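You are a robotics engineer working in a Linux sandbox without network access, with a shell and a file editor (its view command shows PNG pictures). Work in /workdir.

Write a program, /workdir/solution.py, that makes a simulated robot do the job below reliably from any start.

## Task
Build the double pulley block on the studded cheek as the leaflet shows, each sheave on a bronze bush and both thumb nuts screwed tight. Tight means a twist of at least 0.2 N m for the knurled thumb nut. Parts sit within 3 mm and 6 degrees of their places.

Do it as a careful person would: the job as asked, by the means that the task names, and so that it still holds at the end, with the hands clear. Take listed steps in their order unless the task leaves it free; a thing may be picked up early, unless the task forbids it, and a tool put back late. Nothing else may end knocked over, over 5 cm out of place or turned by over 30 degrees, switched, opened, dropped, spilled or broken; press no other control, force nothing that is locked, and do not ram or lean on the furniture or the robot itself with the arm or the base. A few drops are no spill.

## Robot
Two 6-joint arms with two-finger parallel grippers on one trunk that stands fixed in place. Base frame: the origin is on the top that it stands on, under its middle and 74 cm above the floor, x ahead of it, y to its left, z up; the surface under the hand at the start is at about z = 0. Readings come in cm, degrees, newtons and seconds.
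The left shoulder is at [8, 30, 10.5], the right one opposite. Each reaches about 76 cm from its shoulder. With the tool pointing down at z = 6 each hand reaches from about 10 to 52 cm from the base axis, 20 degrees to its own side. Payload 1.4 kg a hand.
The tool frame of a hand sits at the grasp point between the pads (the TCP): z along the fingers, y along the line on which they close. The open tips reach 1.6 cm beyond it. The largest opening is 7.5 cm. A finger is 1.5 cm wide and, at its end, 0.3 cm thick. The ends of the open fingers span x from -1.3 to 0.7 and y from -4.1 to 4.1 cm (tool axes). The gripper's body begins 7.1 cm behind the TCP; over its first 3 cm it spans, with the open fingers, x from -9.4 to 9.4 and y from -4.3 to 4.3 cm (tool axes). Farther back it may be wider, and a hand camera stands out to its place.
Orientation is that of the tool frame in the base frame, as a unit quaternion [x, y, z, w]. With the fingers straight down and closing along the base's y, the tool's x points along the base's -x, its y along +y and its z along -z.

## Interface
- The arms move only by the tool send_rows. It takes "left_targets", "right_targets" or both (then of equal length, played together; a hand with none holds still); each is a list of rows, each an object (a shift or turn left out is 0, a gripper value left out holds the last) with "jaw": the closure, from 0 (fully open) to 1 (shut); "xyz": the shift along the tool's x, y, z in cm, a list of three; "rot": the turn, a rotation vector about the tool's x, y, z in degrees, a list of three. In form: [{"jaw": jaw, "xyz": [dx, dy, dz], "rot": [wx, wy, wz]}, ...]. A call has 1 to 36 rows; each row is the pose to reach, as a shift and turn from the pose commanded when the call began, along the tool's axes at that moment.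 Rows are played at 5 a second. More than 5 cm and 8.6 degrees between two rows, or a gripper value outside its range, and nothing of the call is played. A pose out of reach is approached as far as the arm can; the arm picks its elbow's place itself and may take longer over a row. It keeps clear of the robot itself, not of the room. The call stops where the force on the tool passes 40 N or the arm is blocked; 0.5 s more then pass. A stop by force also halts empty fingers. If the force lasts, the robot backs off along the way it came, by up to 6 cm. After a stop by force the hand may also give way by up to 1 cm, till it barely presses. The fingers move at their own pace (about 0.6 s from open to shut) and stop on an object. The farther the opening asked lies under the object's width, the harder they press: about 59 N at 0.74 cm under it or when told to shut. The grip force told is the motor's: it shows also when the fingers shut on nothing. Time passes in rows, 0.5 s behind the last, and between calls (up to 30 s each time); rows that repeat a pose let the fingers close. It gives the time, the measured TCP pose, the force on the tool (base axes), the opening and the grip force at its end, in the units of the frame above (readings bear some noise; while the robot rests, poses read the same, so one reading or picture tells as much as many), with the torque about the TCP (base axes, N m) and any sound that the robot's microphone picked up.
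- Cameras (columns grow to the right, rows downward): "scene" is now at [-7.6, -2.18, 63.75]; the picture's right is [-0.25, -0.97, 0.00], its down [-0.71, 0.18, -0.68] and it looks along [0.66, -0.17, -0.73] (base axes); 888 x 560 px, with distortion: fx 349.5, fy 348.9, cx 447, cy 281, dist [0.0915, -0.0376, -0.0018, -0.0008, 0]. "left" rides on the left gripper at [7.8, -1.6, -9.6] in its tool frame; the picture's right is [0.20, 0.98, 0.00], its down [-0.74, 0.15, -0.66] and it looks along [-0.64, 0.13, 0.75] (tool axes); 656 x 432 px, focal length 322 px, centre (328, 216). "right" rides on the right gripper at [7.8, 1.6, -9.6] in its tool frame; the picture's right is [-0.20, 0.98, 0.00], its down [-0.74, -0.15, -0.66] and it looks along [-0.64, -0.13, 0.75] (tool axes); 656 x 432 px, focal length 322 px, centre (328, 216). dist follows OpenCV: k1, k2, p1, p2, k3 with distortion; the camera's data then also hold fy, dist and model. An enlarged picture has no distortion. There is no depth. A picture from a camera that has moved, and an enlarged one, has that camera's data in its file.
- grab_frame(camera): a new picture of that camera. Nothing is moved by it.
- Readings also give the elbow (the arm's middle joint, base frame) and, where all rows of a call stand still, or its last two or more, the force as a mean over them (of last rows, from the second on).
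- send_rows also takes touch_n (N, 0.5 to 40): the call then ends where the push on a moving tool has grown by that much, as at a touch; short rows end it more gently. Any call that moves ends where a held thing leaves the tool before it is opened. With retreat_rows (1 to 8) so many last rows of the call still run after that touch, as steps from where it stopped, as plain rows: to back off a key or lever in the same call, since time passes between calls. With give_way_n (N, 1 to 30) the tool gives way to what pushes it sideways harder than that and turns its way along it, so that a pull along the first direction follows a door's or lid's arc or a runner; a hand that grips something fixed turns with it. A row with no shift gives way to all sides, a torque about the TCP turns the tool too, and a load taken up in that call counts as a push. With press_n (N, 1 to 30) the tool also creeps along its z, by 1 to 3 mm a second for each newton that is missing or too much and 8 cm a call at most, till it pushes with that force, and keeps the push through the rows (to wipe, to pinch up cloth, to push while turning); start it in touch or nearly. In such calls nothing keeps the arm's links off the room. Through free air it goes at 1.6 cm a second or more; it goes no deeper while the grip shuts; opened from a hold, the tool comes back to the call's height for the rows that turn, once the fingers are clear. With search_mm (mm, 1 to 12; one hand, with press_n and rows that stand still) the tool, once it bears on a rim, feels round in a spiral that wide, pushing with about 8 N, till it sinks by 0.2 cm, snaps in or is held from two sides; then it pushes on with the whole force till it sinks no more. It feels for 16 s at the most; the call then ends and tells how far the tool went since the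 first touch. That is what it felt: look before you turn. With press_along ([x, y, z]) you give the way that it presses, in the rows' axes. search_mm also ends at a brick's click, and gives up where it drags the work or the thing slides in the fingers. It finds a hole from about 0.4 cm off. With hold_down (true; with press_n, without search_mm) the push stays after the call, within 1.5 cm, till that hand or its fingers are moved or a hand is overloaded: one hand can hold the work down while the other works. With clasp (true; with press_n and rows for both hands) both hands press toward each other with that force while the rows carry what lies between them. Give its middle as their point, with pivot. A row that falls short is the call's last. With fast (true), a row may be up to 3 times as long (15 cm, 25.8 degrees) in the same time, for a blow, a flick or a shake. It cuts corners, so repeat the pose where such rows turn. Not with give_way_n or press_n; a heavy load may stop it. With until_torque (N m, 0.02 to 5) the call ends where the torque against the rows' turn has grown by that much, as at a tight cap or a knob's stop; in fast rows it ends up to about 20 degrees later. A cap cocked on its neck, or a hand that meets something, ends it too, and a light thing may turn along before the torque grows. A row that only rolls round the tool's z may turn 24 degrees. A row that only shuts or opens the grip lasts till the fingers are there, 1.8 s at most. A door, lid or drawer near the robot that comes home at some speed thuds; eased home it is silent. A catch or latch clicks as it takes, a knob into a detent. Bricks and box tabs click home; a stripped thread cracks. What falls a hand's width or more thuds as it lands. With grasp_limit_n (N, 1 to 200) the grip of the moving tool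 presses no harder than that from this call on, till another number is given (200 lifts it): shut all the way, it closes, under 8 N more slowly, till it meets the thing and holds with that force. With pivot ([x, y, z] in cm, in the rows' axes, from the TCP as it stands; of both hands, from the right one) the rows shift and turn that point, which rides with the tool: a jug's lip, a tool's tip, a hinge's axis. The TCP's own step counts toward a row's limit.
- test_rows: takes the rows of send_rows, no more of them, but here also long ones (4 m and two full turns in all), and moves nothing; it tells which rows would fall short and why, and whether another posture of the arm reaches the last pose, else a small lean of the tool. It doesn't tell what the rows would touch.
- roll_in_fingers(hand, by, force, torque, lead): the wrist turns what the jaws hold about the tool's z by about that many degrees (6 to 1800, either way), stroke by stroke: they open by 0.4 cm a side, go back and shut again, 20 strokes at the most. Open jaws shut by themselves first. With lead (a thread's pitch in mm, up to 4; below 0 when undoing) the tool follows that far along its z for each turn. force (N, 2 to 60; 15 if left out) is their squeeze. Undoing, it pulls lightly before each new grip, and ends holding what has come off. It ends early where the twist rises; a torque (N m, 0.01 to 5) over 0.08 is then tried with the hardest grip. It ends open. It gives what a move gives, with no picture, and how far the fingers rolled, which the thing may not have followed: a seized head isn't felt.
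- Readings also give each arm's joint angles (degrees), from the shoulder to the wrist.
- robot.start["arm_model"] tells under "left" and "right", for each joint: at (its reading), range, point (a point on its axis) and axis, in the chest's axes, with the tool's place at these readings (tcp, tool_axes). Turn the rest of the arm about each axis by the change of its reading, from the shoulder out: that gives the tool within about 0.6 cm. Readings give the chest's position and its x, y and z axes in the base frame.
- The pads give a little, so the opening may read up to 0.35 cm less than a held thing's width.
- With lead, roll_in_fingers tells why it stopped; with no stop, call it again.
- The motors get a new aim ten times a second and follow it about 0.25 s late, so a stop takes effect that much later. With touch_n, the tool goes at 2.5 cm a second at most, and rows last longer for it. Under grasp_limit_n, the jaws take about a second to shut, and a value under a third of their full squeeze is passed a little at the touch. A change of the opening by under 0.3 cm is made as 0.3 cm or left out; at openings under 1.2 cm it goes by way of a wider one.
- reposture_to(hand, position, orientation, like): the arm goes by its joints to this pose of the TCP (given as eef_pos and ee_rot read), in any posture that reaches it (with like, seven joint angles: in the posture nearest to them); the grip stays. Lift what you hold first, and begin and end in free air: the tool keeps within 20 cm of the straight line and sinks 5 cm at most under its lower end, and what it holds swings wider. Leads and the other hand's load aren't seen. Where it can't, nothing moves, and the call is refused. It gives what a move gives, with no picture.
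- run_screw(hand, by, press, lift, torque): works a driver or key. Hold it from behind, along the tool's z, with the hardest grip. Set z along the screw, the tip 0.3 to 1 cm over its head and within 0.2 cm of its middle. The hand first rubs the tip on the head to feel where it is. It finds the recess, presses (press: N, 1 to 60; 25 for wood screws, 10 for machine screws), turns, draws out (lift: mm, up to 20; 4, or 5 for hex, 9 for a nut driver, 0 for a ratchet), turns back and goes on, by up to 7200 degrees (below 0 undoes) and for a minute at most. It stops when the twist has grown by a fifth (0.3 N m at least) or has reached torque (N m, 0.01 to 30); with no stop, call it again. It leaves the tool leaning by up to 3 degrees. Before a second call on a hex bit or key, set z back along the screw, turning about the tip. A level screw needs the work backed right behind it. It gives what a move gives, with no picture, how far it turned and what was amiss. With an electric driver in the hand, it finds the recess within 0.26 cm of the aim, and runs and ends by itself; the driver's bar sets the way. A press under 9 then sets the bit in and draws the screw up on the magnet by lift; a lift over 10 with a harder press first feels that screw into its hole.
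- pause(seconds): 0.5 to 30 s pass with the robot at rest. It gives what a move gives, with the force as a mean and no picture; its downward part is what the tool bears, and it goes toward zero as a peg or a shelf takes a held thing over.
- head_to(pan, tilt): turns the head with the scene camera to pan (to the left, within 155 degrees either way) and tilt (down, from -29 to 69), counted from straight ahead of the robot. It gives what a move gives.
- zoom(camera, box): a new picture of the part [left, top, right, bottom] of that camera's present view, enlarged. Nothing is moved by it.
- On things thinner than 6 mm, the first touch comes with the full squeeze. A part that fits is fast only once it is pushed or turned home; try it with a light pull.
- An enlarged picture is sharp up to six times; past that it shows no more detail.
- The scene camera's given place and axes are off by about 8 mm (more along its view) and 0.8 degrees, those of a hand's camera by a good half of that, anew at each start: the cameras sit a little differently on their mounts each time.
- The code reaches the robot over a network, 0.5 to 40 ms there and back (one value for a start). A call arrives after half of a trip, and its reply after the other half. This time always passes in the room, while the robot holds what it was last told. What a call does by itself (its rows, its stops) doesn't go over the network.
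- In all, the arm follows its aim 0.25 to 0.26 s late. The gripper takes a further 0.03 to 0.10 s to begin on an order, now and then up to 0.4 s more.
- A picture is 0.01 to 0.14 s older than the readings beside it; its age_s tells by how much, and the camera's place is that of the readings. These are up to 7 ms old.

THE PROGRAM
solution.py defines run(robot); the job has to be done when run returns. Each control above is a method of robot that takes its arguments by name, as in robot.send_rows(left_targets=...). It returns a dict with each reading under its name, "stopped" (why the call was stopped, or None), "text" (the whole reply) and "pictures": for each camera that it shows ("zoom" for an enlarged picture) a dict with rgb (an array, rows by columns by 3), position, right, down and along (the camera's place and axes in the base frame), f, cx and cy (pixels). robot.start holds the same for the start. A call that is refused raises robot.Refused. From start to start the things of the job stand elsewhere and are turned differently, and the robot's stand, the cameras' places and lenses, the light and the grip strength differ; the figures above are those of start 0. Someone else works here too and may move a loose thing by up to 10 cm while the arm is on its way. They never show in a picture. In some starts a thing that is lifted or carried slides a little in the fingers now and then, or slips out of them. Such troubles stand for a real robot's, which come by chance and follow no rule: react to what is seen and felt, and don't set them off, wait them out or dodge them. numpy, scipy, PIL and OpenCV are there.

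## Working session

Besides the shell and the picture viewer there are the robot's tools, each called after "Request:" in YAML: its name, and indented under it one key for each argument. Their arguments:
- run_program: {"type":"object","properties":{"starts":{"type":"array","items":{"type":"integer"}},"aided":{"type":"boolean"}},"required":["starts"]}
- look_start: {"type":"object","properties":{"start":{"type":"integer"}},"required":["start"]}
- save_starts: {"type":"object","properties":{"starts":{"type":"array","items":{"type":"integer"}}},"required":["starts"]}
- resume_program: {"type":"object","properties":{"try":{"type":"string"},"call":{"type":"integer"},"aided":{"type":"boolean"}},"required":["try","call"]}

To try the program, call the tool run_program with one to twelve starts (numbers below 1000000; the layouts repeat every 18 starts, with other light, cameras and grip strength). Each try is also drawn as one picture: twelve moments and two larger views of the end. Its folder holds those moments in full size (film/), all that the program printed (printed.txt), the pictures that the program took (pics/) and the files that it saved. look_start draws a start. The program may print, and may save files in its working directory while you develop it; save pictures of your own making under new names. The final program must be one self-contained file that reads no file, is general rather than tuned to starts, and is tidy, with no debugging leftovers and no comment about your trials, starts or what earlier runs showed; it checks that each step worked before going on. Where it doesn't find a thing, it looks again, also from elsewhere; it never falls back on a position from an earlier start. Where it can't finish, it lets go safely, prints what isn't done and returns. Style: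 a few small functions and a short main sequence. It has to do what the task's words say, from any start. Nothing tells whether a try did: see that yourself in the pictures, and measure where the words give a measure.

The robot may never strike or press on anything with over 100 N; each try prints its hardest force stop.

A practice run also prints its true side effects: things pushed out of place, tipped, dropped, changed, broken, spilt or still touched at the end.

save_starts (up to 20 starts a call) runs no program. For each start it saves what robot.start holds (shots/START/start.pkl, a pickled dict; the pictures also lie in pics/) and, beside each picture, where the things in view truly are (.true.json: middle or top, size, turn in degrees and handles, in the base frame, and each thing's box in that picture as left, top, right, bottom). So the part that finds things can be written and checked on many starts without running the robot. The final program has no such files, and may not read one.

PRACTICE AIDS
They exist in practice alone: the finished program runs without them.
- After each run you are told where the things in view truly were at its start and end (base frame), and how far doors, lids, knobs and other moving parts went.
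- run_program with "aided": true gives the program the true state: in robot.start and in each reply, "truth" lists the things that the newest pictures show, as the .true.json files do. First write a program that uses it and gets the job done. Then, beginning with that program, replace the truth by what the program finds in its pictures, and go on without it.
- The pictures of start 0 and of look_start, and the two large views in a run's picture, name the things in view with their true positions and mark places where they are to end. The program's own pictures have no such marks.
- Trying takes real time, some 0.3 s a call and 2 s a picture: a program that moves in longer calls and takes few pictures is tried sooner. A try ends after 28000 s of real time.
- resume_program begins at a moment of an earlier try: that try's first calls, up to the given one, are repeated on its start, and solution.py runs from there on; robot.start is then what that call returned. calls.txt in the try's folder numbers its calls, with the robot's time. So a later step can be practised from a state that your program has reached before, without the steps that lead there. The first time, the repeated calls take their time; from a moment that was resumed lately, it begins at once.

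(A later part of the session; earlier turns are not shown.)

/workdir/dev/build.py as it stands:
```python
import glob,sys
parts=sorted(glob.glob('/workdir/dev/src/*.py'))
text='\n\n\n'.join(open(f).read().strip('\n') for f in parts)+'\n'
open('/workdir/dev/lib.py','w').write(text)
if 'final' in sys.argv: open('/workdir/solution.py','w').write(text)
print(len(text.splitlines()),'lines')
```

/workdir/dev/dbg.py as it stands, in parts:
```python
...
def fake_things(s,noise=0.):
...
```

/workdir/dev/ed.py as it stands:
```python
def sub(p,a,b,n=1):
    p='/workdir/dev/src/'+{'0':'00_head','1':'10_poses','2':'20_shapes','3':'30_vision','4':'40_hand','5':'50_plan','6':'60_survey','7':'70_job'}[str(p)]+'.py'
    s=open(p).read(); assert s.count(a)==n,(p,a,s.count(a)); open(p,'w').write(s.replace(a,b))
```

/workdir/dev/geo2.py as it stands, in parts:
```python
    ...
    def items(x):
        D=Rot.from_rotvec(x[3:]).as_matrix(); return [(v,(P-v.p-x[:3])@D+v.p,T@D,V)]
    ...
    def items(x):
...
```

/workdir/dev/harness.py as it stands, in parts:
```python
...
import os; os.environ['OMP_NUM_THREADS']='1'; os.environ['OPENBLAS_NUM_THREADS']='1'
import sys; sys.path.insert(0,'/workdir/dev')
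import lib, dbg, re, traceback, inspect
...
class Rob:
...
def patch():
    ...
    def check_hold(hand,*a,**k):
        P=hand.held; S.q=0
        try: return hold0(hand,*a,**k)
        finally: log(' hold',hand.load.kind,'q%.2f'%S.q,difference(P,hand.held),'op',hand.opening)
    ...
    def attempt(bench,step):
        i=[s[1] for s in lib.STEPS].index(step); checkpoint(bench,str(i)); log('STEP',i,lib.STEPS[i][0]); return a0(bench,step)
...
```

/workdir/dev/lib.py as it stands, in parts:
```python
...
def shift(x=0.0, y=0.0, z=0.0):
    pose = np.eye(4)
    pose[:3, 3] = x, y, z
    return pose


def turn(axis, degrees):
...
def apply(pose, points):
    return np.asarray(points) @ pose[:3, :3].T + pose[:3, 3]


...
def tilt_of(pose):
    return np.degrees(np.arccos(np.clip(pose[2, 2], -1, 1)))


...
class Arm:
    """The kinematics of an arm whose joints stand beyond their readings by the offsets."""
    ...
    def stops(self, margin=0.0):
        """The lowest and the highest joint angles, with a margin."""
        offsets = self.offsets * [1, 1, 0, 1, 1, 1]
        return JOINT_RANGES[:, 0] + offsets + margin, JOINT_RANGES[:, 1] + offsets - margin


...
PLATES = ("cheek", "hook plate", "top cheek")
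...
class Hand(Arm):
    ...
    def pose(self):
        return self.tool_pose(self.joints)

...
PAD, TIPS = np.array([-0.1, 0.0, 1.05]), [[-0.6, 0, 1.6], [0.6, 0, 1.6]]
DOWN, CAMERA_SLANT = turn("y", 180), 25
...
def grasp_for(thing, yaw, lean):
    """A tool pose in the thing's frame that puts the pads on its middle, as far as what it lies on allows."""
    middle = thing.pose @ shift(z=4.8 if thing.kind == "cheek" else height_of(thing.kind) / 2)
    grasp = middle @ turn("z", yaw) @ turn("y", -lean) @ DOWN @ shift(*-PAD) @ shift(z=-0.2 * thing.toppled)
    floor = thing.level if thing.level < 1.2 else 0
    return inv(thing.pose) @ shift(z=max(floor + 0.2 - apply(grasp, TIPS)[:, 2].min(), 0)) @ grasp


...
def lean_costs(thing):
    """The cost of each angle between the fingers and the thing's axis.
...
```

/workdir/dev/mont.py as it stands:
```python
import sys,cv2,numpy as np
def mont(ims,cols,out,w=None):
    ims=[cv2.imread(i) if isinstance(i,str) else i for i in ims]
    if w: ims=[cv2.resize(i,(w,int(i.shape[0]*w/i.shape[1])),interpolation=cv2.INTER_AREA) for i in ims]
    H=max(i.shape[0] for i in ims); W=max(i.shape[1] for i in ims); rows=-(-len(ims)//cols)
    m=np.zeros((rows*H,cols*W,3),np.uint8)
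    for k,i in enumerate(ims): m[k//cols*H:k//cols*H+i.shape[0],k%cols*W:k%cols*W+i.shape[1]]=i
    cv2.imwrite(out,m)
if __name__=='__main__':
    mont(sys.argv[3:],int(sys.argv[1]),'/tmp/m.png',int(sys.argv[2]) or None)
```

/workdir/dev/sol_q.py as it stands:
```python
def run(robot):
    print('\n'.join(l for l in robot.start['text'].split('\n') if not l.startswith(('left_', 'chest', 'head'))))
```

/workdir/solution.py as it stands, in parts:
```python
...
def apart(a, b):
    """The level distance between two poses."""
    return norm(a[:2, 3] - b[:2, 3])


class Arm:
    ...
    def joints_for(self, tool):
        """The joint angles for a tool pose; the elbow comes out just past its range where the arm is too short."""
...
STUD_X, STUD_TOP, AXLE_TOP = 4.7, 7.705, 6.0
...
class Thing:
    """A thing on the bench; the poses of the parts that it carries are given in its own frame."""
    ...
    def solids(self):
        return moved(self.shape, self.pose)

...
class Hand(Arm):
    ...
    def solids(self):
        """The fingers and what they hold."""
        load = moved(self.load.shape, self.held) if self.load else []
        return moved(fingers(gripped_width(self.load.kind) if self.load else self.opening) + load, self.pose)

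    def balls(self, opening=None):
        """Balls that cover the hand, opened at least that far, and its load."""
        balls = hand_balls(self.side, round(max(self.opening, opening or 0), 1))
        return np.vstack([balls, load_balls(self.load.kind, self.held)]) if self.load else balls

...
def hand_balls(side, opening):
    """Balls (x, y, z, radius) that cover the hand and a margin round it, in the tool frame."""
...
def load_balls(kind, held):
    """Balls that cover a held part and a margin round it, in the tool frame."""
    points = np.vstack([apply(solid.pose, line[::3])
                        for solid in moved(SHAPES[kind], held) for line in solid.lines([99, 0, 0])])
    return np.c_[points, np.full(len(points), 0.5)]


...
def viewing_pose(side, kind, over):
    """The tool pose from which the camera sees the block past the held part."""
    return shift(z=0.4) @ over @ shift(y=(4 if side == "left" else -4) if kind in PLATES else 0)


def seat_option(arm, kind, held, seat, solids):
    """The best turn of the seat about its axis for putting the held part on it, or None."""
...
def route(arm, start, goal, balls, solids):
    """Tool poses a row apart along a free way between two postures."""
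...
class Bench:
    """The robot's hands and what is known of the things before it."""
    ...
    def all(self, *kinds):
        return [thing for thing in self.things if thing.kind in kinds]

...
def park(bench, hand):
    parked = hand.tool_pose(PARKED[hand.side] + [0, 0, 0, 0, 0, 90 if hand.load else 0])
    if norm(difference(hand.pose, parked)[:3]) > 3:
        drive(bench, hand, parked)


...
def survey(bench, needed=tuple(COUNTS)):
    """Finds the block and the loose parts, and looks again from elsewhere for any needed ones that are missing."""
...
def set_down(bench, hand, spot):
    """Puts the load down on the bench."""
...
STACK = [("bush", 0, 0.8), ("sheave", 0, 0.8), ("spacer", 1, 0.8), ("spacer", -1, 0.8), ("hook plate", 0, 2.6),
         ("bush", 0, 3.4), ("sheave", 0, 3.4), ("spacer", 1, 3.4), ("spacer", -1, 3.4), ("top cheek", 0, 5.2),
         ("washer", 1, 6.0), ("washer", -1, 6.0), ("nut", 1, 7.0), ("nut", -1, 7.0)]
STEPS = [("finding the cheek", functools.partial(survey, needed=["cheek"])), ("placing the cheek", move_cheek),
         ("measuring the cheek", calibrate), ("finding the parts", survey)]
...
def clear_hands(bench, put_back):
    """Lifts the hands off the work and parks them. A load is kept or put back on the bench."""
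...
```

View /tmp/m.png

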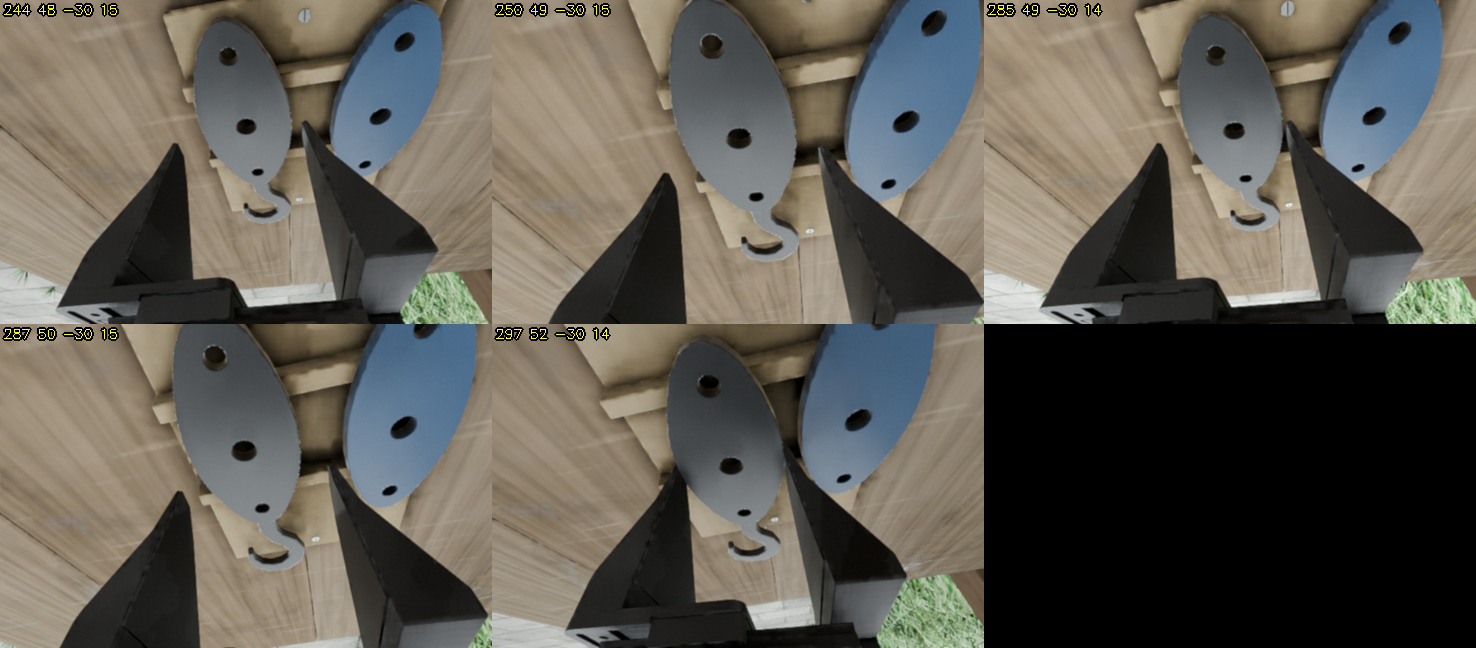

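```bash
cd /workdir && cp dev/sol_q.py solution.py
```

```text
(no output)
```

Request:
resume_program:
  try: "051_start1045"
  call: 298

```text
start 1045: the program ran to its end; ended at 414 s after 0 calls; force stops 0; side effects: tackle hook is still touched; picture: runs/052_start1045/film.png
truly, at the start (base frame, cm): studded cheek middle [22.5, 2.5, 3.9], turned 141.0 degrees; hook plate middle [56.7, -39.5, 2.2], turned -42.0 degrees; top cheek middle [60.8, -31.5, 2.2], turned -45.0 degrees; bronze bush middle [27.8, -36.1, 0.9], turned 125.0 degrees; rope sheave middle [45.3, -26.0, 0.8], turned 39.0 degrees; steel spacer middle [31.5, -5.8, 0.9], turned 103.0 degrees; steel spacer middle [16.7, -4.6, 0.9], turned 2.0 degrees; bronze bush middle [31.0, -22.6, 0.9], turned 89.0 degrees; rope sheave middle [12.9, 15.2, 0.8], turned -90.0 degrees; steel spacer middle [8.8, -3.0, 0.9], turned -99.0 degrees; steel spacer middle [24.5, -9.8, 0.9], turned 132.0 degrees; thick washer middle [44.9, -7.4, 2.3], turned -45.0 degrees; thick washer middle [49.1, -11.7, 2.3], turned -45.0 degrees; knurled thumb nut middle [36.2, -16.3, 0.6], turned 76.0 degrees; knurled thumb nut middle [61.4, -22.0, 0.6], turned 27.0 degrees; pulley leaflet middle [62.3, 0.8, 13.3], turned -41.0 degrees
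truly, at the end (base frame, cm): studded cheek middle [22.5, 2.5, 3.9], turned 141.0 degrees; hook plate middle [53.6, -31.1, 14.4], turned -24.0 degrees; top cheek middle [60.8, -31.5, 2.2], turned -45.0 degrees; bronze bush middle [27.8, -36.1, 0.9], turned 125.0 degrees; rope sheave middle [45.3, -26.0, 0.8], turned 39.0 degrees; steel spacer middle [18.8, 5.4, 1.7], turned 24.0 degrees; steel spacer middle [26.2, -0.4, 1.7], turned -153.0 degrees; bronze bush middle [22.5, 2.5, 1.7], turned -150.0 degrees; rope sheave middle [22.5, 2.5, 1.6], turned -117.0 degrees; steel spacer middle [8.8, -3.0, 0.9], turned -99.0 degrees; steel spacer middle [24.5, -9.8, 0.9], turned 132.0 degrees; thick washer middle [44.9, -7.4, 2.3], turned -45.0 degrees; thick washer middle [49.1, -11.7, 2.3], turned -45.0 degrees; knurled thumb nut middle [36.2, -16.3, 0.6], turned 76.0 degrees; knurled thumb nut middle [61.4, -22.0, 0.6], turned 27.0 degrees; pulley leaflet middle [62.3, 0.8, 13.3], turned -41.0 degrees
time: 413.5
right_eef_pos: [49.78, -29.65, 15.12]
right_ee_rot: [0.228, 0.967, 0.022, 0.107]
right_ft_force: [-9.0, 0.3, -9.6]
right_moment: [-0.02, -0.64, -0.09]
right_opening: 5.84
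right_grasp_force: 58.8
right_joint angles: [-2.0, 39.0, 0.0, 45.3, 83.1, 89.9, 24.6]
right_elbow: [24.6, -30.61, 31.02]
right hand out of reach, approached as far as the arm can: row 12 (row 12: joint 4 at its end (1 is at the shoulder); short by 0.9 cm and 3.0 degrees)
right joints allow a turn about the tool's z of: [90.0, -10.0]
```

```bash
cd /workdir && cp dev/final_v3.py solution.py
```

```text
(no output)
```

```bash
cd /workdir && export PYTHONPATH=dev:$PYTHONPATH OMP_NUM_THREADS=1 && cp -r dev/src dev/src_v3 && cat > /tmp/h.py <<'EOF'
from dbg import *
th=fake_things(1); arms=[Arm('left'),Arm('right')]
for kind in ('hook plate','top cheek'):
    p=[t for t in th if t.kind==kind][0]; solids=[q for t in th if t is not p for q in t.solids]; P=p.pose; blk=[t for t in th if t.kind=='cheek'][0]
    for d in (0,-0.5,-1,-2,3):
        p.pose=P@shift(d); o=pick_options(arms,p,solids)
        print(kind,d,len(o),['%.1f l%.0f tip%.2f'%(c,180-tilt_of(g),apply(p.pose@g,TIPS)[:,2].min()) for c,a,g in o[:3]])
    p.pose=P
EOF
echo BEFORE; python3 /tmp/h.py; python3 - <<'EOF'
from ed import sub
sub(5,'''def grasp_for(thing, yaw, lean):
    """A tool pose in the thing's frame that puts the pads on its middle, as far as what it lies on allows."""
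''','''def grasp_for(thing, yaw, lean, floor):
    """A tool pose in the thing's frame that puts the pads on its middle, as far as the floor under the tips allows."""
''')
sub(5,'''    floor = thing.level if thing.level < 1.2 else 0
''','')
sub(5,'''def pick_options(arms, thing, solids):''','''def floor_costs(thing):
    """The cost of each height that the fingertips stay above. A plate may lie with its middle over a rail."""
    if thing.level < 1.2:
        return {thing.level: 0}
    return {0: 0, thing.level: 4} if thing.kind in PLATES else {0: 0}


def pick_options(arms, thing, solids):''')
sub(5,'''    ways = [(grasp_for(thing, yaw, lean), cost) for yaw in yaws for lean, cost in lean_costs(thing).items()]
''','''    ways = [(grasp_for(thing, yaw, lean, floor), cost + more) for yaw in yaws
            for lean, cost in lean_costs(thing).items() for floor, more in floor_costs(thing).items()]
''')
sub(5,'''np.clip(vias, *arm.stops(3))''','''np.clip(vias, *arm.stops(TRAILING))''')
sub(5,'''DOWN, CAMERA_SLANT = turn("y", 180), 25
''','''DOWN, CAMERA_SLANT = turn("y", 180), 25
TRAILING = np.array([3, 3, 3, 9, 3, 3])  # how far the joints may trail their commands on the way
''')
EOF
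python3 dev/build.py; echo AFTER; python3 /tmp/h.py; grep -n "grasp_for" dev/src/*.py
```

```text
BEFORE
hook plate 0 8 ['4.4 l12 tip1.52', '5.0 l18 tip1.46', '5.7 l24 tip1.41']
hook plate -0.5 8 ['5.8 l12 tip1.52', '6.4 l18 tip1.46', '7.0 l24 tip1.41']
hook plate -1 0 []
hook plate -2 0 []
hook plate 3 6 ['7.5 l24 tip1.41', '8.0 l30 tip1.37', '8.4 l35 tip1.35']
top cheek 0 6 ['5.8 l30 tip1.37', '6.3 l35 tip1.35', '6.9 l40 tip1.33']
top cheek -0.5 6 ['6.0 l30 tip1.37', '6.6 l24 tip1.41', '6.7 l35 tip1.35']
top cheek -1 6 ['6.5 l24 tip1.41', '6.9 l30 tip1.37', '7.5 l35 tip1.35']
top cheek -2 0 []
top cheek 3 0 []
1685 lines
AFTER
hook plate 0 16 ['4.4 l12 tip1.52', '5.0 l18 tip1.46', '5.7 l24 tip1.41']
hook plate -0.5 16 ['5.8 l12 tip1.52', '6.4 l18 tip1.46', '7.0 l24 tip1.41']
hook plate -1 9 ['8.9 l12 tip2.00', '9.5 l18 tip2.00', '10.1 l24 tip2.00']
hook plate -2 9 ['8.5 l6 tip2.00', '8.9 l12 tip2.00', '9.5 l18 tip2.00']
hook plate 3 13 ['7.5 l24 tip1.41', '8.0 l30 tip1.37', '8.4 l35 tip1.35']
top cheek 0 11 ['5.8 l30 tip1.37', '6.3 l35 tip1.35', '6.9 l40 tip1.33']
top cheek -0.5 12 ['6.0 l30 tip1.37', '6.6 l24 tip1.41', '6.7 l35 tip1.35']
top cheek -1 12 ['6.5 l24 tip1.41', '6.9 l30 tip1.37', '7.5 l35 tip1.35']
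top cheek -2 6 ['10.3 l24 tip2.00', '10.8 l30 tip2.00', '11.3 l35 tip2.00']
top cheek 3 4 ['11.4 l35 tip2.00', '11.9 l40 tip2.00', '12.3 l44 tip2.00']
dev/src/50_plan.py:93:def grasp_for(thing, yaw, lean, floor):
dev/src/50_plan.py:133:    ways = [(grasp_for(thing, yaw, lean, floor), cost + more) for yaw in yaws
```

```bash
cd /workdir && cat > dev/sol_q.py <<'EOF'
import sys; sys.path.insert(0,'/workdir/dev')
from harness import *
def run(robot):
    import os; here=os.getcwd(); os.chdir('/workdir'); th=fake_things(1); os.chdir(here)
    blk=[t for t in th if t.kind=='cheek'][0]
    for k,st,z in lib.STACK[:4]:
        th.remove(min((t for t in th if t.kind==k),key=lambda t:apart(t.pose,shift({'bush':31,'sheave':13,'spacer':31.5 if st>0 else 16.7}[k],{'bush':-22.6,'sheave':15,'spacer':-5}[k])))); blk.parts.append(Thing(k,shift(st*STUD_X,0,z)))
    patch(); R=Rob(robot); R.start=dict(robot.start); R.start['pictures']={c:robot.grab_frame(camera=c)['pictures'][c] for c in ('left','right')}
    B=lib.Bench(R); B.things=th; h=B.hands['right']; p=B.all('hook plate')[0]; B.sighted.add('hook plate')
    try:
        o=pick_options([h],p,B.solids(p)); h.load,h.held=p,inv(o[0][2]); lib.check_hold(h)
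        lib.set_down(B,h,p.pose@shift(-1.8)); lib.park(B,h); lib.survey(B)
        print('placed',lib.attempt(B,lib.STEPS[8][1])); lib.clear_hands(B,True)
    except Exception: print(traceback.format_exc()[-600:])
EOF
cp dev/sol_q.py solution.py
```

```text
(no output)
```

Request:
resume_program:
  try: "051_start1045"
  call: 298

```text
start 1045: the program ran to its end; ended at 515 s after 83 calls; force stops 0; side effects: none; picture: runs/053_start1045/film.png
truly, at the start (base frame, cm): studded cheek middle [22.5, 2.5, 3.9], turned 141.0 degrees; hook plate middle [56.7, -39.5, 2.2], turned -42.0 degrees; top cheek middle [60.8, -31.5, 2.2], turned -45.0 degrees; bronze bush middle [27.8, -36.1, 0.9], turned 125.0 degrees; rope sheave middle [45.3, -26.0, 0.8], turned 39.0 degrees; steel spacer middle [31.5, -5.8, 0.9], turned 103.0 degrees; steel spacer middle [16.7, -4.6, 0.9], turned 2.0 degrees; bronze bush middle [31.0, -22.6, 0.9], turned 89.0 degrees; rope sheave middle [12.9, 15.2, 0.8], turned -90.0 degrees; steel spacer middle [8.8, -3.0, 0.9], turned -99.0 degrees; steel spacer middle [24.5, -9.8, 0.9], turned 132.0 degrees; thick washer middle [44.9, -7.4, 2.3], turned -45.0 degrees; thick washer middle [49.1, -11.7, 2.3], turned -45.0 degrees; knurled thumb nut middle [36.2, -16.3, 0.6], turned 76.0 degrees; knurled thumb nut middle [61.4, -22.0, 0.6], turned 27.0 degrees; pulley leaflet middle [62.3, 0.8, 13.3], turned -41.0 degrees
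truly, at the end (base frame, cm): studded cheek middle [22.5, 2.5, 3.9], turned 141.0 degrees; hook plate middle [19.9, 4.7, 3.0], turned 142.0 degrees; top cheek middle [60.8, -31.5, 2.2], turned -45.0 degrees; bronze bush middle [27.8, -36.1, 0.9], turned 125.0 degrees; rope sheave middle [45.3, -26.0, 0.8], turned 39.0 degrees; steel spacer middle [26.2, -0.4, 1.7], turned -153.0 degrees; rope sheave middle [22.5, 2.5, 1.6], turned -117.0 degrees; steel spacer middle [8.8, -3.0, 0.9], turned -99.0 degrees; steel spacer middle [24.5, -9.8, 0.9], turned 132.0 degrees; thick washer middle [44.9, -7.4, 2.3], turned -45.0 degrees; thick washer middle [49.1, -11.7, 2.3], turned -45.0 degrees; knurled thumb nut middle [36.2, -16.3, 0.6], turned 76.0 degrees; knurled thumb nut middle [61.4, -22.0, 0.6], turned 27.0 degrees
placed True
```

```bash
cd /workdir && cp dev/final_v3.py solution.py; grep -v "settle$" runs/053_start1045/log.txt | cut -c1-190 | head -60
```

```text
[1 0]  hold hook plate q0.68 [ 0.14 -0.03  0.79  0.59 -1.65  1.37] op 5.84
[2 418]    mv r 12 [ 49.86 -35.4    6.58] miss [-2.8   0.44 -0.44  0.71  4.72  0.18] F [-13.2, 2.4, -7.8] Mz 0.04 op 5.84 drive
[5 421]    mv r 1 [ 52.57 -35.94   4.27] miss [-0.09 -0.1   0.75  0.09 -0.33 -0.06] F [1.9, -1.4, 1.2] Mz -0.06 op 5.84 set_down
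[6 422]    mv r 2 [ 52.83 -35.99   5.18] miss [ 0.26 -0.05  0.91 -0.27 -1.38 -0.02] F [1.0, 0.5, -1.1] Mz -0.01 op 6.64 let_go
[7 423]    mv r 1 [ 53.77 -36.18  11.14] miss [ 0.94 -0.19  0.47 -0.32 -3.2  -0.07] F [-7.1, 1.8, -6.4] Mz -0.05 op 6.64 lift
[8 430]    mv r 24 [ 12.69 -42.75  15.85] miss [-0.62 -0.09  1.75 -0.32  2.33  0.18] F [2.1, -1.2, 1.5] Mz 0.01 op 6.64 drive
[34 431]  SORT po(0,0,0.0)0 ra(54,-37,0.0)0 ch(22,2,0.0)0 st(47,-9,0.0)0 ho(50,-35,1.8)121 to(58,-31,1.8)149 sh(43,-25,0.0)142 nu(59,-21,0.0)139 wa(44,-7,0.8)135 nu(34,-16,0.0)135 bu(26,-35,
[34 431] CHECKPOINT 8 real 56 cpu 25 [0. 0. 0. 0. 0. 0.] [0. 0. 0. 0. 0. 0.] [0. 0.]
[34 431] STEP 8 putting on a hook plate
[34 431]  grasp hook plate right [ 49.6  -34.51   1.8 ] tilt0 lean0
[35 460]    mv r 22 [ 49.71 -34.61   6.26] miss [ 0.19 -0.16  0.56 -0.19 -1.27 -0.33] F [-14.2, 2.3, -2.5] Mz 0.02 op 7.14 drive
[36 460]  see r hook plate q0.76 [ 1.39 -1.28 -0.   -0.   -0.01 -3.64] z1.80 tilt0.0  
[36 460]  grasp hook plate right [ 50.98 -35.79   1.8 ] tilt0 lean6
[37 462]    mv r 4 [ 50.53 -35.34   4.93] miss [-0.1   0.14 -0.76  0.7   1.32  0.49] F [7.1, -1.2, 0.5] Mz 0.02 op 7.14 drive
[39 463]  see r hook plate q0.72 [-0.1  -0.22  0.05  0.11 -0.38  3.79] z1.85 tilt0.4  
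[41 465]  see r hook plate q0.75 [-0.17 -0.2  -0.02  0.36  0.14 -0.22] z1.83 tilt0.5  
[42 466]    mv r 1 [ 50.64 -36.05   3.61] miss [ 0.1   0.04  0.05 -0.37 -0.31 -0.03] F [7.1, -1.1, 1.4] Mz -0.04 op 7.14 pick
[48 472]    mv r 2 [ 50.2  -36.59   3.49] miss [-0.44 -0.55  0.06  0.17  0.93 -0.49] F [-3.8, -0.7, 2.3] Mz -0.04 op 5.84 pick
[49 472]    mv r 1 [ 50.21 -35.79   3.6 ] miss [-0.33  0.3  -1.06 -0.13  1.33  0.39] F [-7.4, 0.9, -2.3] Mz 0.04 op 5.84 pick
[52 474]  hold hook plate q0.61 [ 0.   -0.04  0.14  0.07 -0.69 -0.75] op 5.84
[53 482]    mv r 35 [25.12  5.23  9.77] miss [-0.03 -0.23 -0.55 -1.11 -1.64 -0.14] F [-0.4, -2.6, -4.2] Mz -0.02 op 5.84 drive
[54 482]  see r cheek q0.67 [-1.5   0.14  0.58  0.52 -0.41  0.55] z0.58 tilt0.7  
[59 488]  hold hook plate q0.65 [-0.02 -0.01  0.08  1.01 -0.38 -0.18] op 5.84
[60 488]  see r cheek q0.66 [ 0.23 -0.01  0.07  0.06 -0.18 -0.39] z0.65 tilt0.8  
[61 492]    mv r 1 [21.33  2.45 10.57] miss [ 0.09  0.04 -0.3  -0.58  0.59 -0.37] F [2.6, 4.7, -1.8] Mz 0.01 op 5.84 thread_on
[63 492]  glance q0.46 [-0.19  0.05] off [-0.17 -0.08  8.11] 
[65 493]  glance q0.42 [0.05 0.06] off [-0.01  0.1   8.07] 
[71 498]  glance q0.40 [0. 0.] off [0.06 0.05 7.92] 
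[72 499]    mv r 1 [21.11  2.52  9.38] miss [-0.02 -0.03  0.1   0.05 -0.06 -0.04] F [0.9, 2.2, -2.5] Mz 0.0 op 5.84 thread_on
[73 501]    mv r 1 [21.17  2.53  5.38] miss [ 0.   -0.05  0.2   0.1   0.05  0.06] F [0.4, 1.4, -3.0] Mz 0.0 op 5.84 thread_on
[74 502]    mv r 1 [21.17  2.57  5.08] miss [ 0.   -0.01 -0.09 -0.11  0.13  0.12] F [0.3, -0.3, -3.6] Mz -0.01 op 5.84 thread_on
[75 502]    mv r 2 [21.22  2.7   5.23] miss [ 0.05  0.13  0.14  0.32 -0.12 -0.06] F [-0.1, 0.4, -1.3] Mz 0.01 op 6.64 let_go
[76 504]    mv r 1 [21.3   2.77 10.86] miss [ 0.09  0.07  0.17  0.32 -0.12  0.13] F [-0.5, -1.8, -2.1] Mz 0.03 op 6.64 lift
[77 504]  see r cheek q0.64 [ 0.03 -0.17  0.01 -0.11 -0.15  0.08] z0.66 tilt0.9  
[78 504]  seat hook plate q0.70 dz -0.10
[80 514]    mv r 37 [ 13.34 -42.54  14.01] miss [ 0.03  0.11 -0.09  0.83 -0.29  0.22] F [1.6, 0.3, 1.6] Mz 0.02 op 6.64 drive
[81 515]    mv l 2 [13.86 42.71 14.1 ] miss [ 0.01 -0.01  0.   -0.    0.    0.  ] F [-0.1, 0.7, -0.4] Mz 0.0 op 4.78 clear_hands
```

```bash
cd /workdir && export PYTHONPATH=dev:$PYTHONPATH OMP_NUM_THREADS=1 && timeout 170 python3 dev/t56.py 0 1 9 10 7; python3 dev/build.py final && cp solution.py dev/final_v4.py && diff dev/final_v3.py solution.py; awk 'length>120' solution.py | wc -l
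```

```text
1 (22,2,141) toR/30[3.8 10.3] waR[4.7 5.5] nuR/24[6.9 4.6] r140 l200 T[11 11] 43s
9 (18,-9,15) spL[2.6 7.3] spR/35[5.8 1.9] nuR/47[3.4 3.9] r120 l200 T[4 8] 39s
10 (24,-2,60) buR[3.4 17.8] spR[3.9 15.4] spL[6.3 4.0] hoR[3.7 12.1] buL/47[4.7 2.8] spL[5.0 2.9] waL[4.4 6.4] waR[3.8 6.2] r200 l110 T[4 6] 50s
7 (18,3,90) buR[4.3 17.9] hoR/12[3.3 14.4] spL[3.8 5.1] toR/30[3.3 12.2] waR/30[4.5 5.6] r200 l200 T[7 9] 37s
1685 lines
663a664
> TRAILING = np.array([3, 3, 3, 9, 3, 3])  # how far the joints may trail their commands on the way
749,750c750,751
< def grasp_for(thing, yaw, lean):
<     """A tool pose in the thing's frame that puts the pads on its middle, as far as what it lies on allows."""
---
> def grasp_for(thing, yaw, lean, floor):
>     """A tool pose in the thing's frame that puts the pads on its middle, as far as the floor under the tips allows."""
753d753
<     floor = thing.level if thing.level < 1.2 else 0
779a780,786
> def floor_costs(thing):
>     """The cost of each height that the fingertips stay above. A plate may lie with its middle over a rail."""
>     if thing.level < 1.2:
>         return {thing.level: 0}
>     return {0: 0, thing.level: 4} if thing.kind in PLATES else {0: 0}
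> 
> 
783c790,791
<     ways = [(grasp_for(thing, yaw, lean), cost) for yaw in yaws for lean, cost in lean_costs(thing).items()]
---
>     ways = [(grasp_for(thing, yaw, lean, floor), cost + more) for yaw in yaws
>             for lean, cost in lean_costs(thing).items() for floor, more in floor_costs(thing).items()]
852c860
<         corners, postures = [start, *np.clip(vias, *arm.stops(3)), goal], [start]
---
>         corners, postures = [start, *np.clip(vias, *arm.stops(TRAILING)), goal], [start]
0
```

```bash
cd /workdir && export PYTHONPATH=dev:$PYTHONPATH OMP_NUM_THREADS=1 && python3 - <<'EOF'
from ed import sub
sub(5,'''TRAILING = np.array([3, 3, 3, 9, 3, 3])  # how far the joints may trail their commands on the way
''','')
sub(5,'''def route(arm, start, goal, balls, solids):
    """Tool poses a row apart along a free way between two postures."""
''','''def route(arm, start, goal, balls, solids, slack):
    """Tool poses a row apart along a free way between two postures; detours leave the wrist's pitch that slack."""
    stops = arm.stops(np.array([3, 3, 3, slack, 3, 3]))
''')
sub(5,'''np.clip(vias, *arm.stops(TRAILING))''','''np.clip(vias, *stops)''')
sub(6,'''    """Takes the hand to the goal by a free way."""
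''','''    """Takes the hand to the goal by a free way; if it falls short, by one that keeps farther off the wrist's stop."""
''')
sub(6,'''    for _ in range(2):
        way = route(hand, hand.joints, hand.joints_for(goal), hand.balls(opening), solids)
''','''    for slack in (3, 9, 12):
        way = route(hand, hand.joints, hand.joints_for(goal), hand.balls(opening), solids, slack)
''')
EOF
python3 dev/build.py final && cp solution.py dev/final_v4.py && grep -n "route(" solution.py; awk 'length>120' solution.py | wc -l; timeout 100 python3 dev/t56.py 0 9; cat > /tmp/i.py <<'EOF'
from dbg import *
th=fake_things(1); a=Arm('right'); p=[t for t in th if t.kind=='hook plate'][0]; blk=[t for t in th if t.kind=='cheek'][0]
S=[q for t in th if t is not p for q in t.solids]; held=inv(pick_options([a],p,S)[0][2]); seat=blk.pose@shift(z=2.6); yaw=seat_option(a,p.kind,held,seat,S)
goal=viewing_pose('right',p.kind,shift(z=8.2-2.6)@seat@turn('z',yaw)@inv(held)); balls=np.vstack([hand_balls('right',5.9),load_balls(p.kind,held)])
for slack in (3,9,12):
    w=route(a,np.array([-2,39,45.3,-6.9,0,-24.6]),a.joints_for(goal),balls,S,slack); print(slack,len(w),[int(a.joints_for(x)[3]) for x in w[:12]])
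EOF
python3 /tmp/i.py; cmp solution.py dev/final_v4.py
```

```text
1685 lines
852:def route(arm, start, goal, balls, solids, slack):
989:        way = route(hand, hand.joints, hand.joints_for(goal), hand.balls(opening), solids, slack)
0
9 (18,-9,15) spL[4.9 7.3] spR/35[5.8 1.9] nuR/47[3.4 3.9] r120 l200 T[3 8] 44s
3 34 [-6, -6, -7, -7, -7, -7, -7, -7, -7, -7, -7, -7]
9 34 [-11, -11, -11, -11, -11, -11, -11, -11, -11, -11, -11, -11]
12 35 [-10, -14, -14, -14, -14, -14, -14, -14, -14, -14, -14, -14]
```

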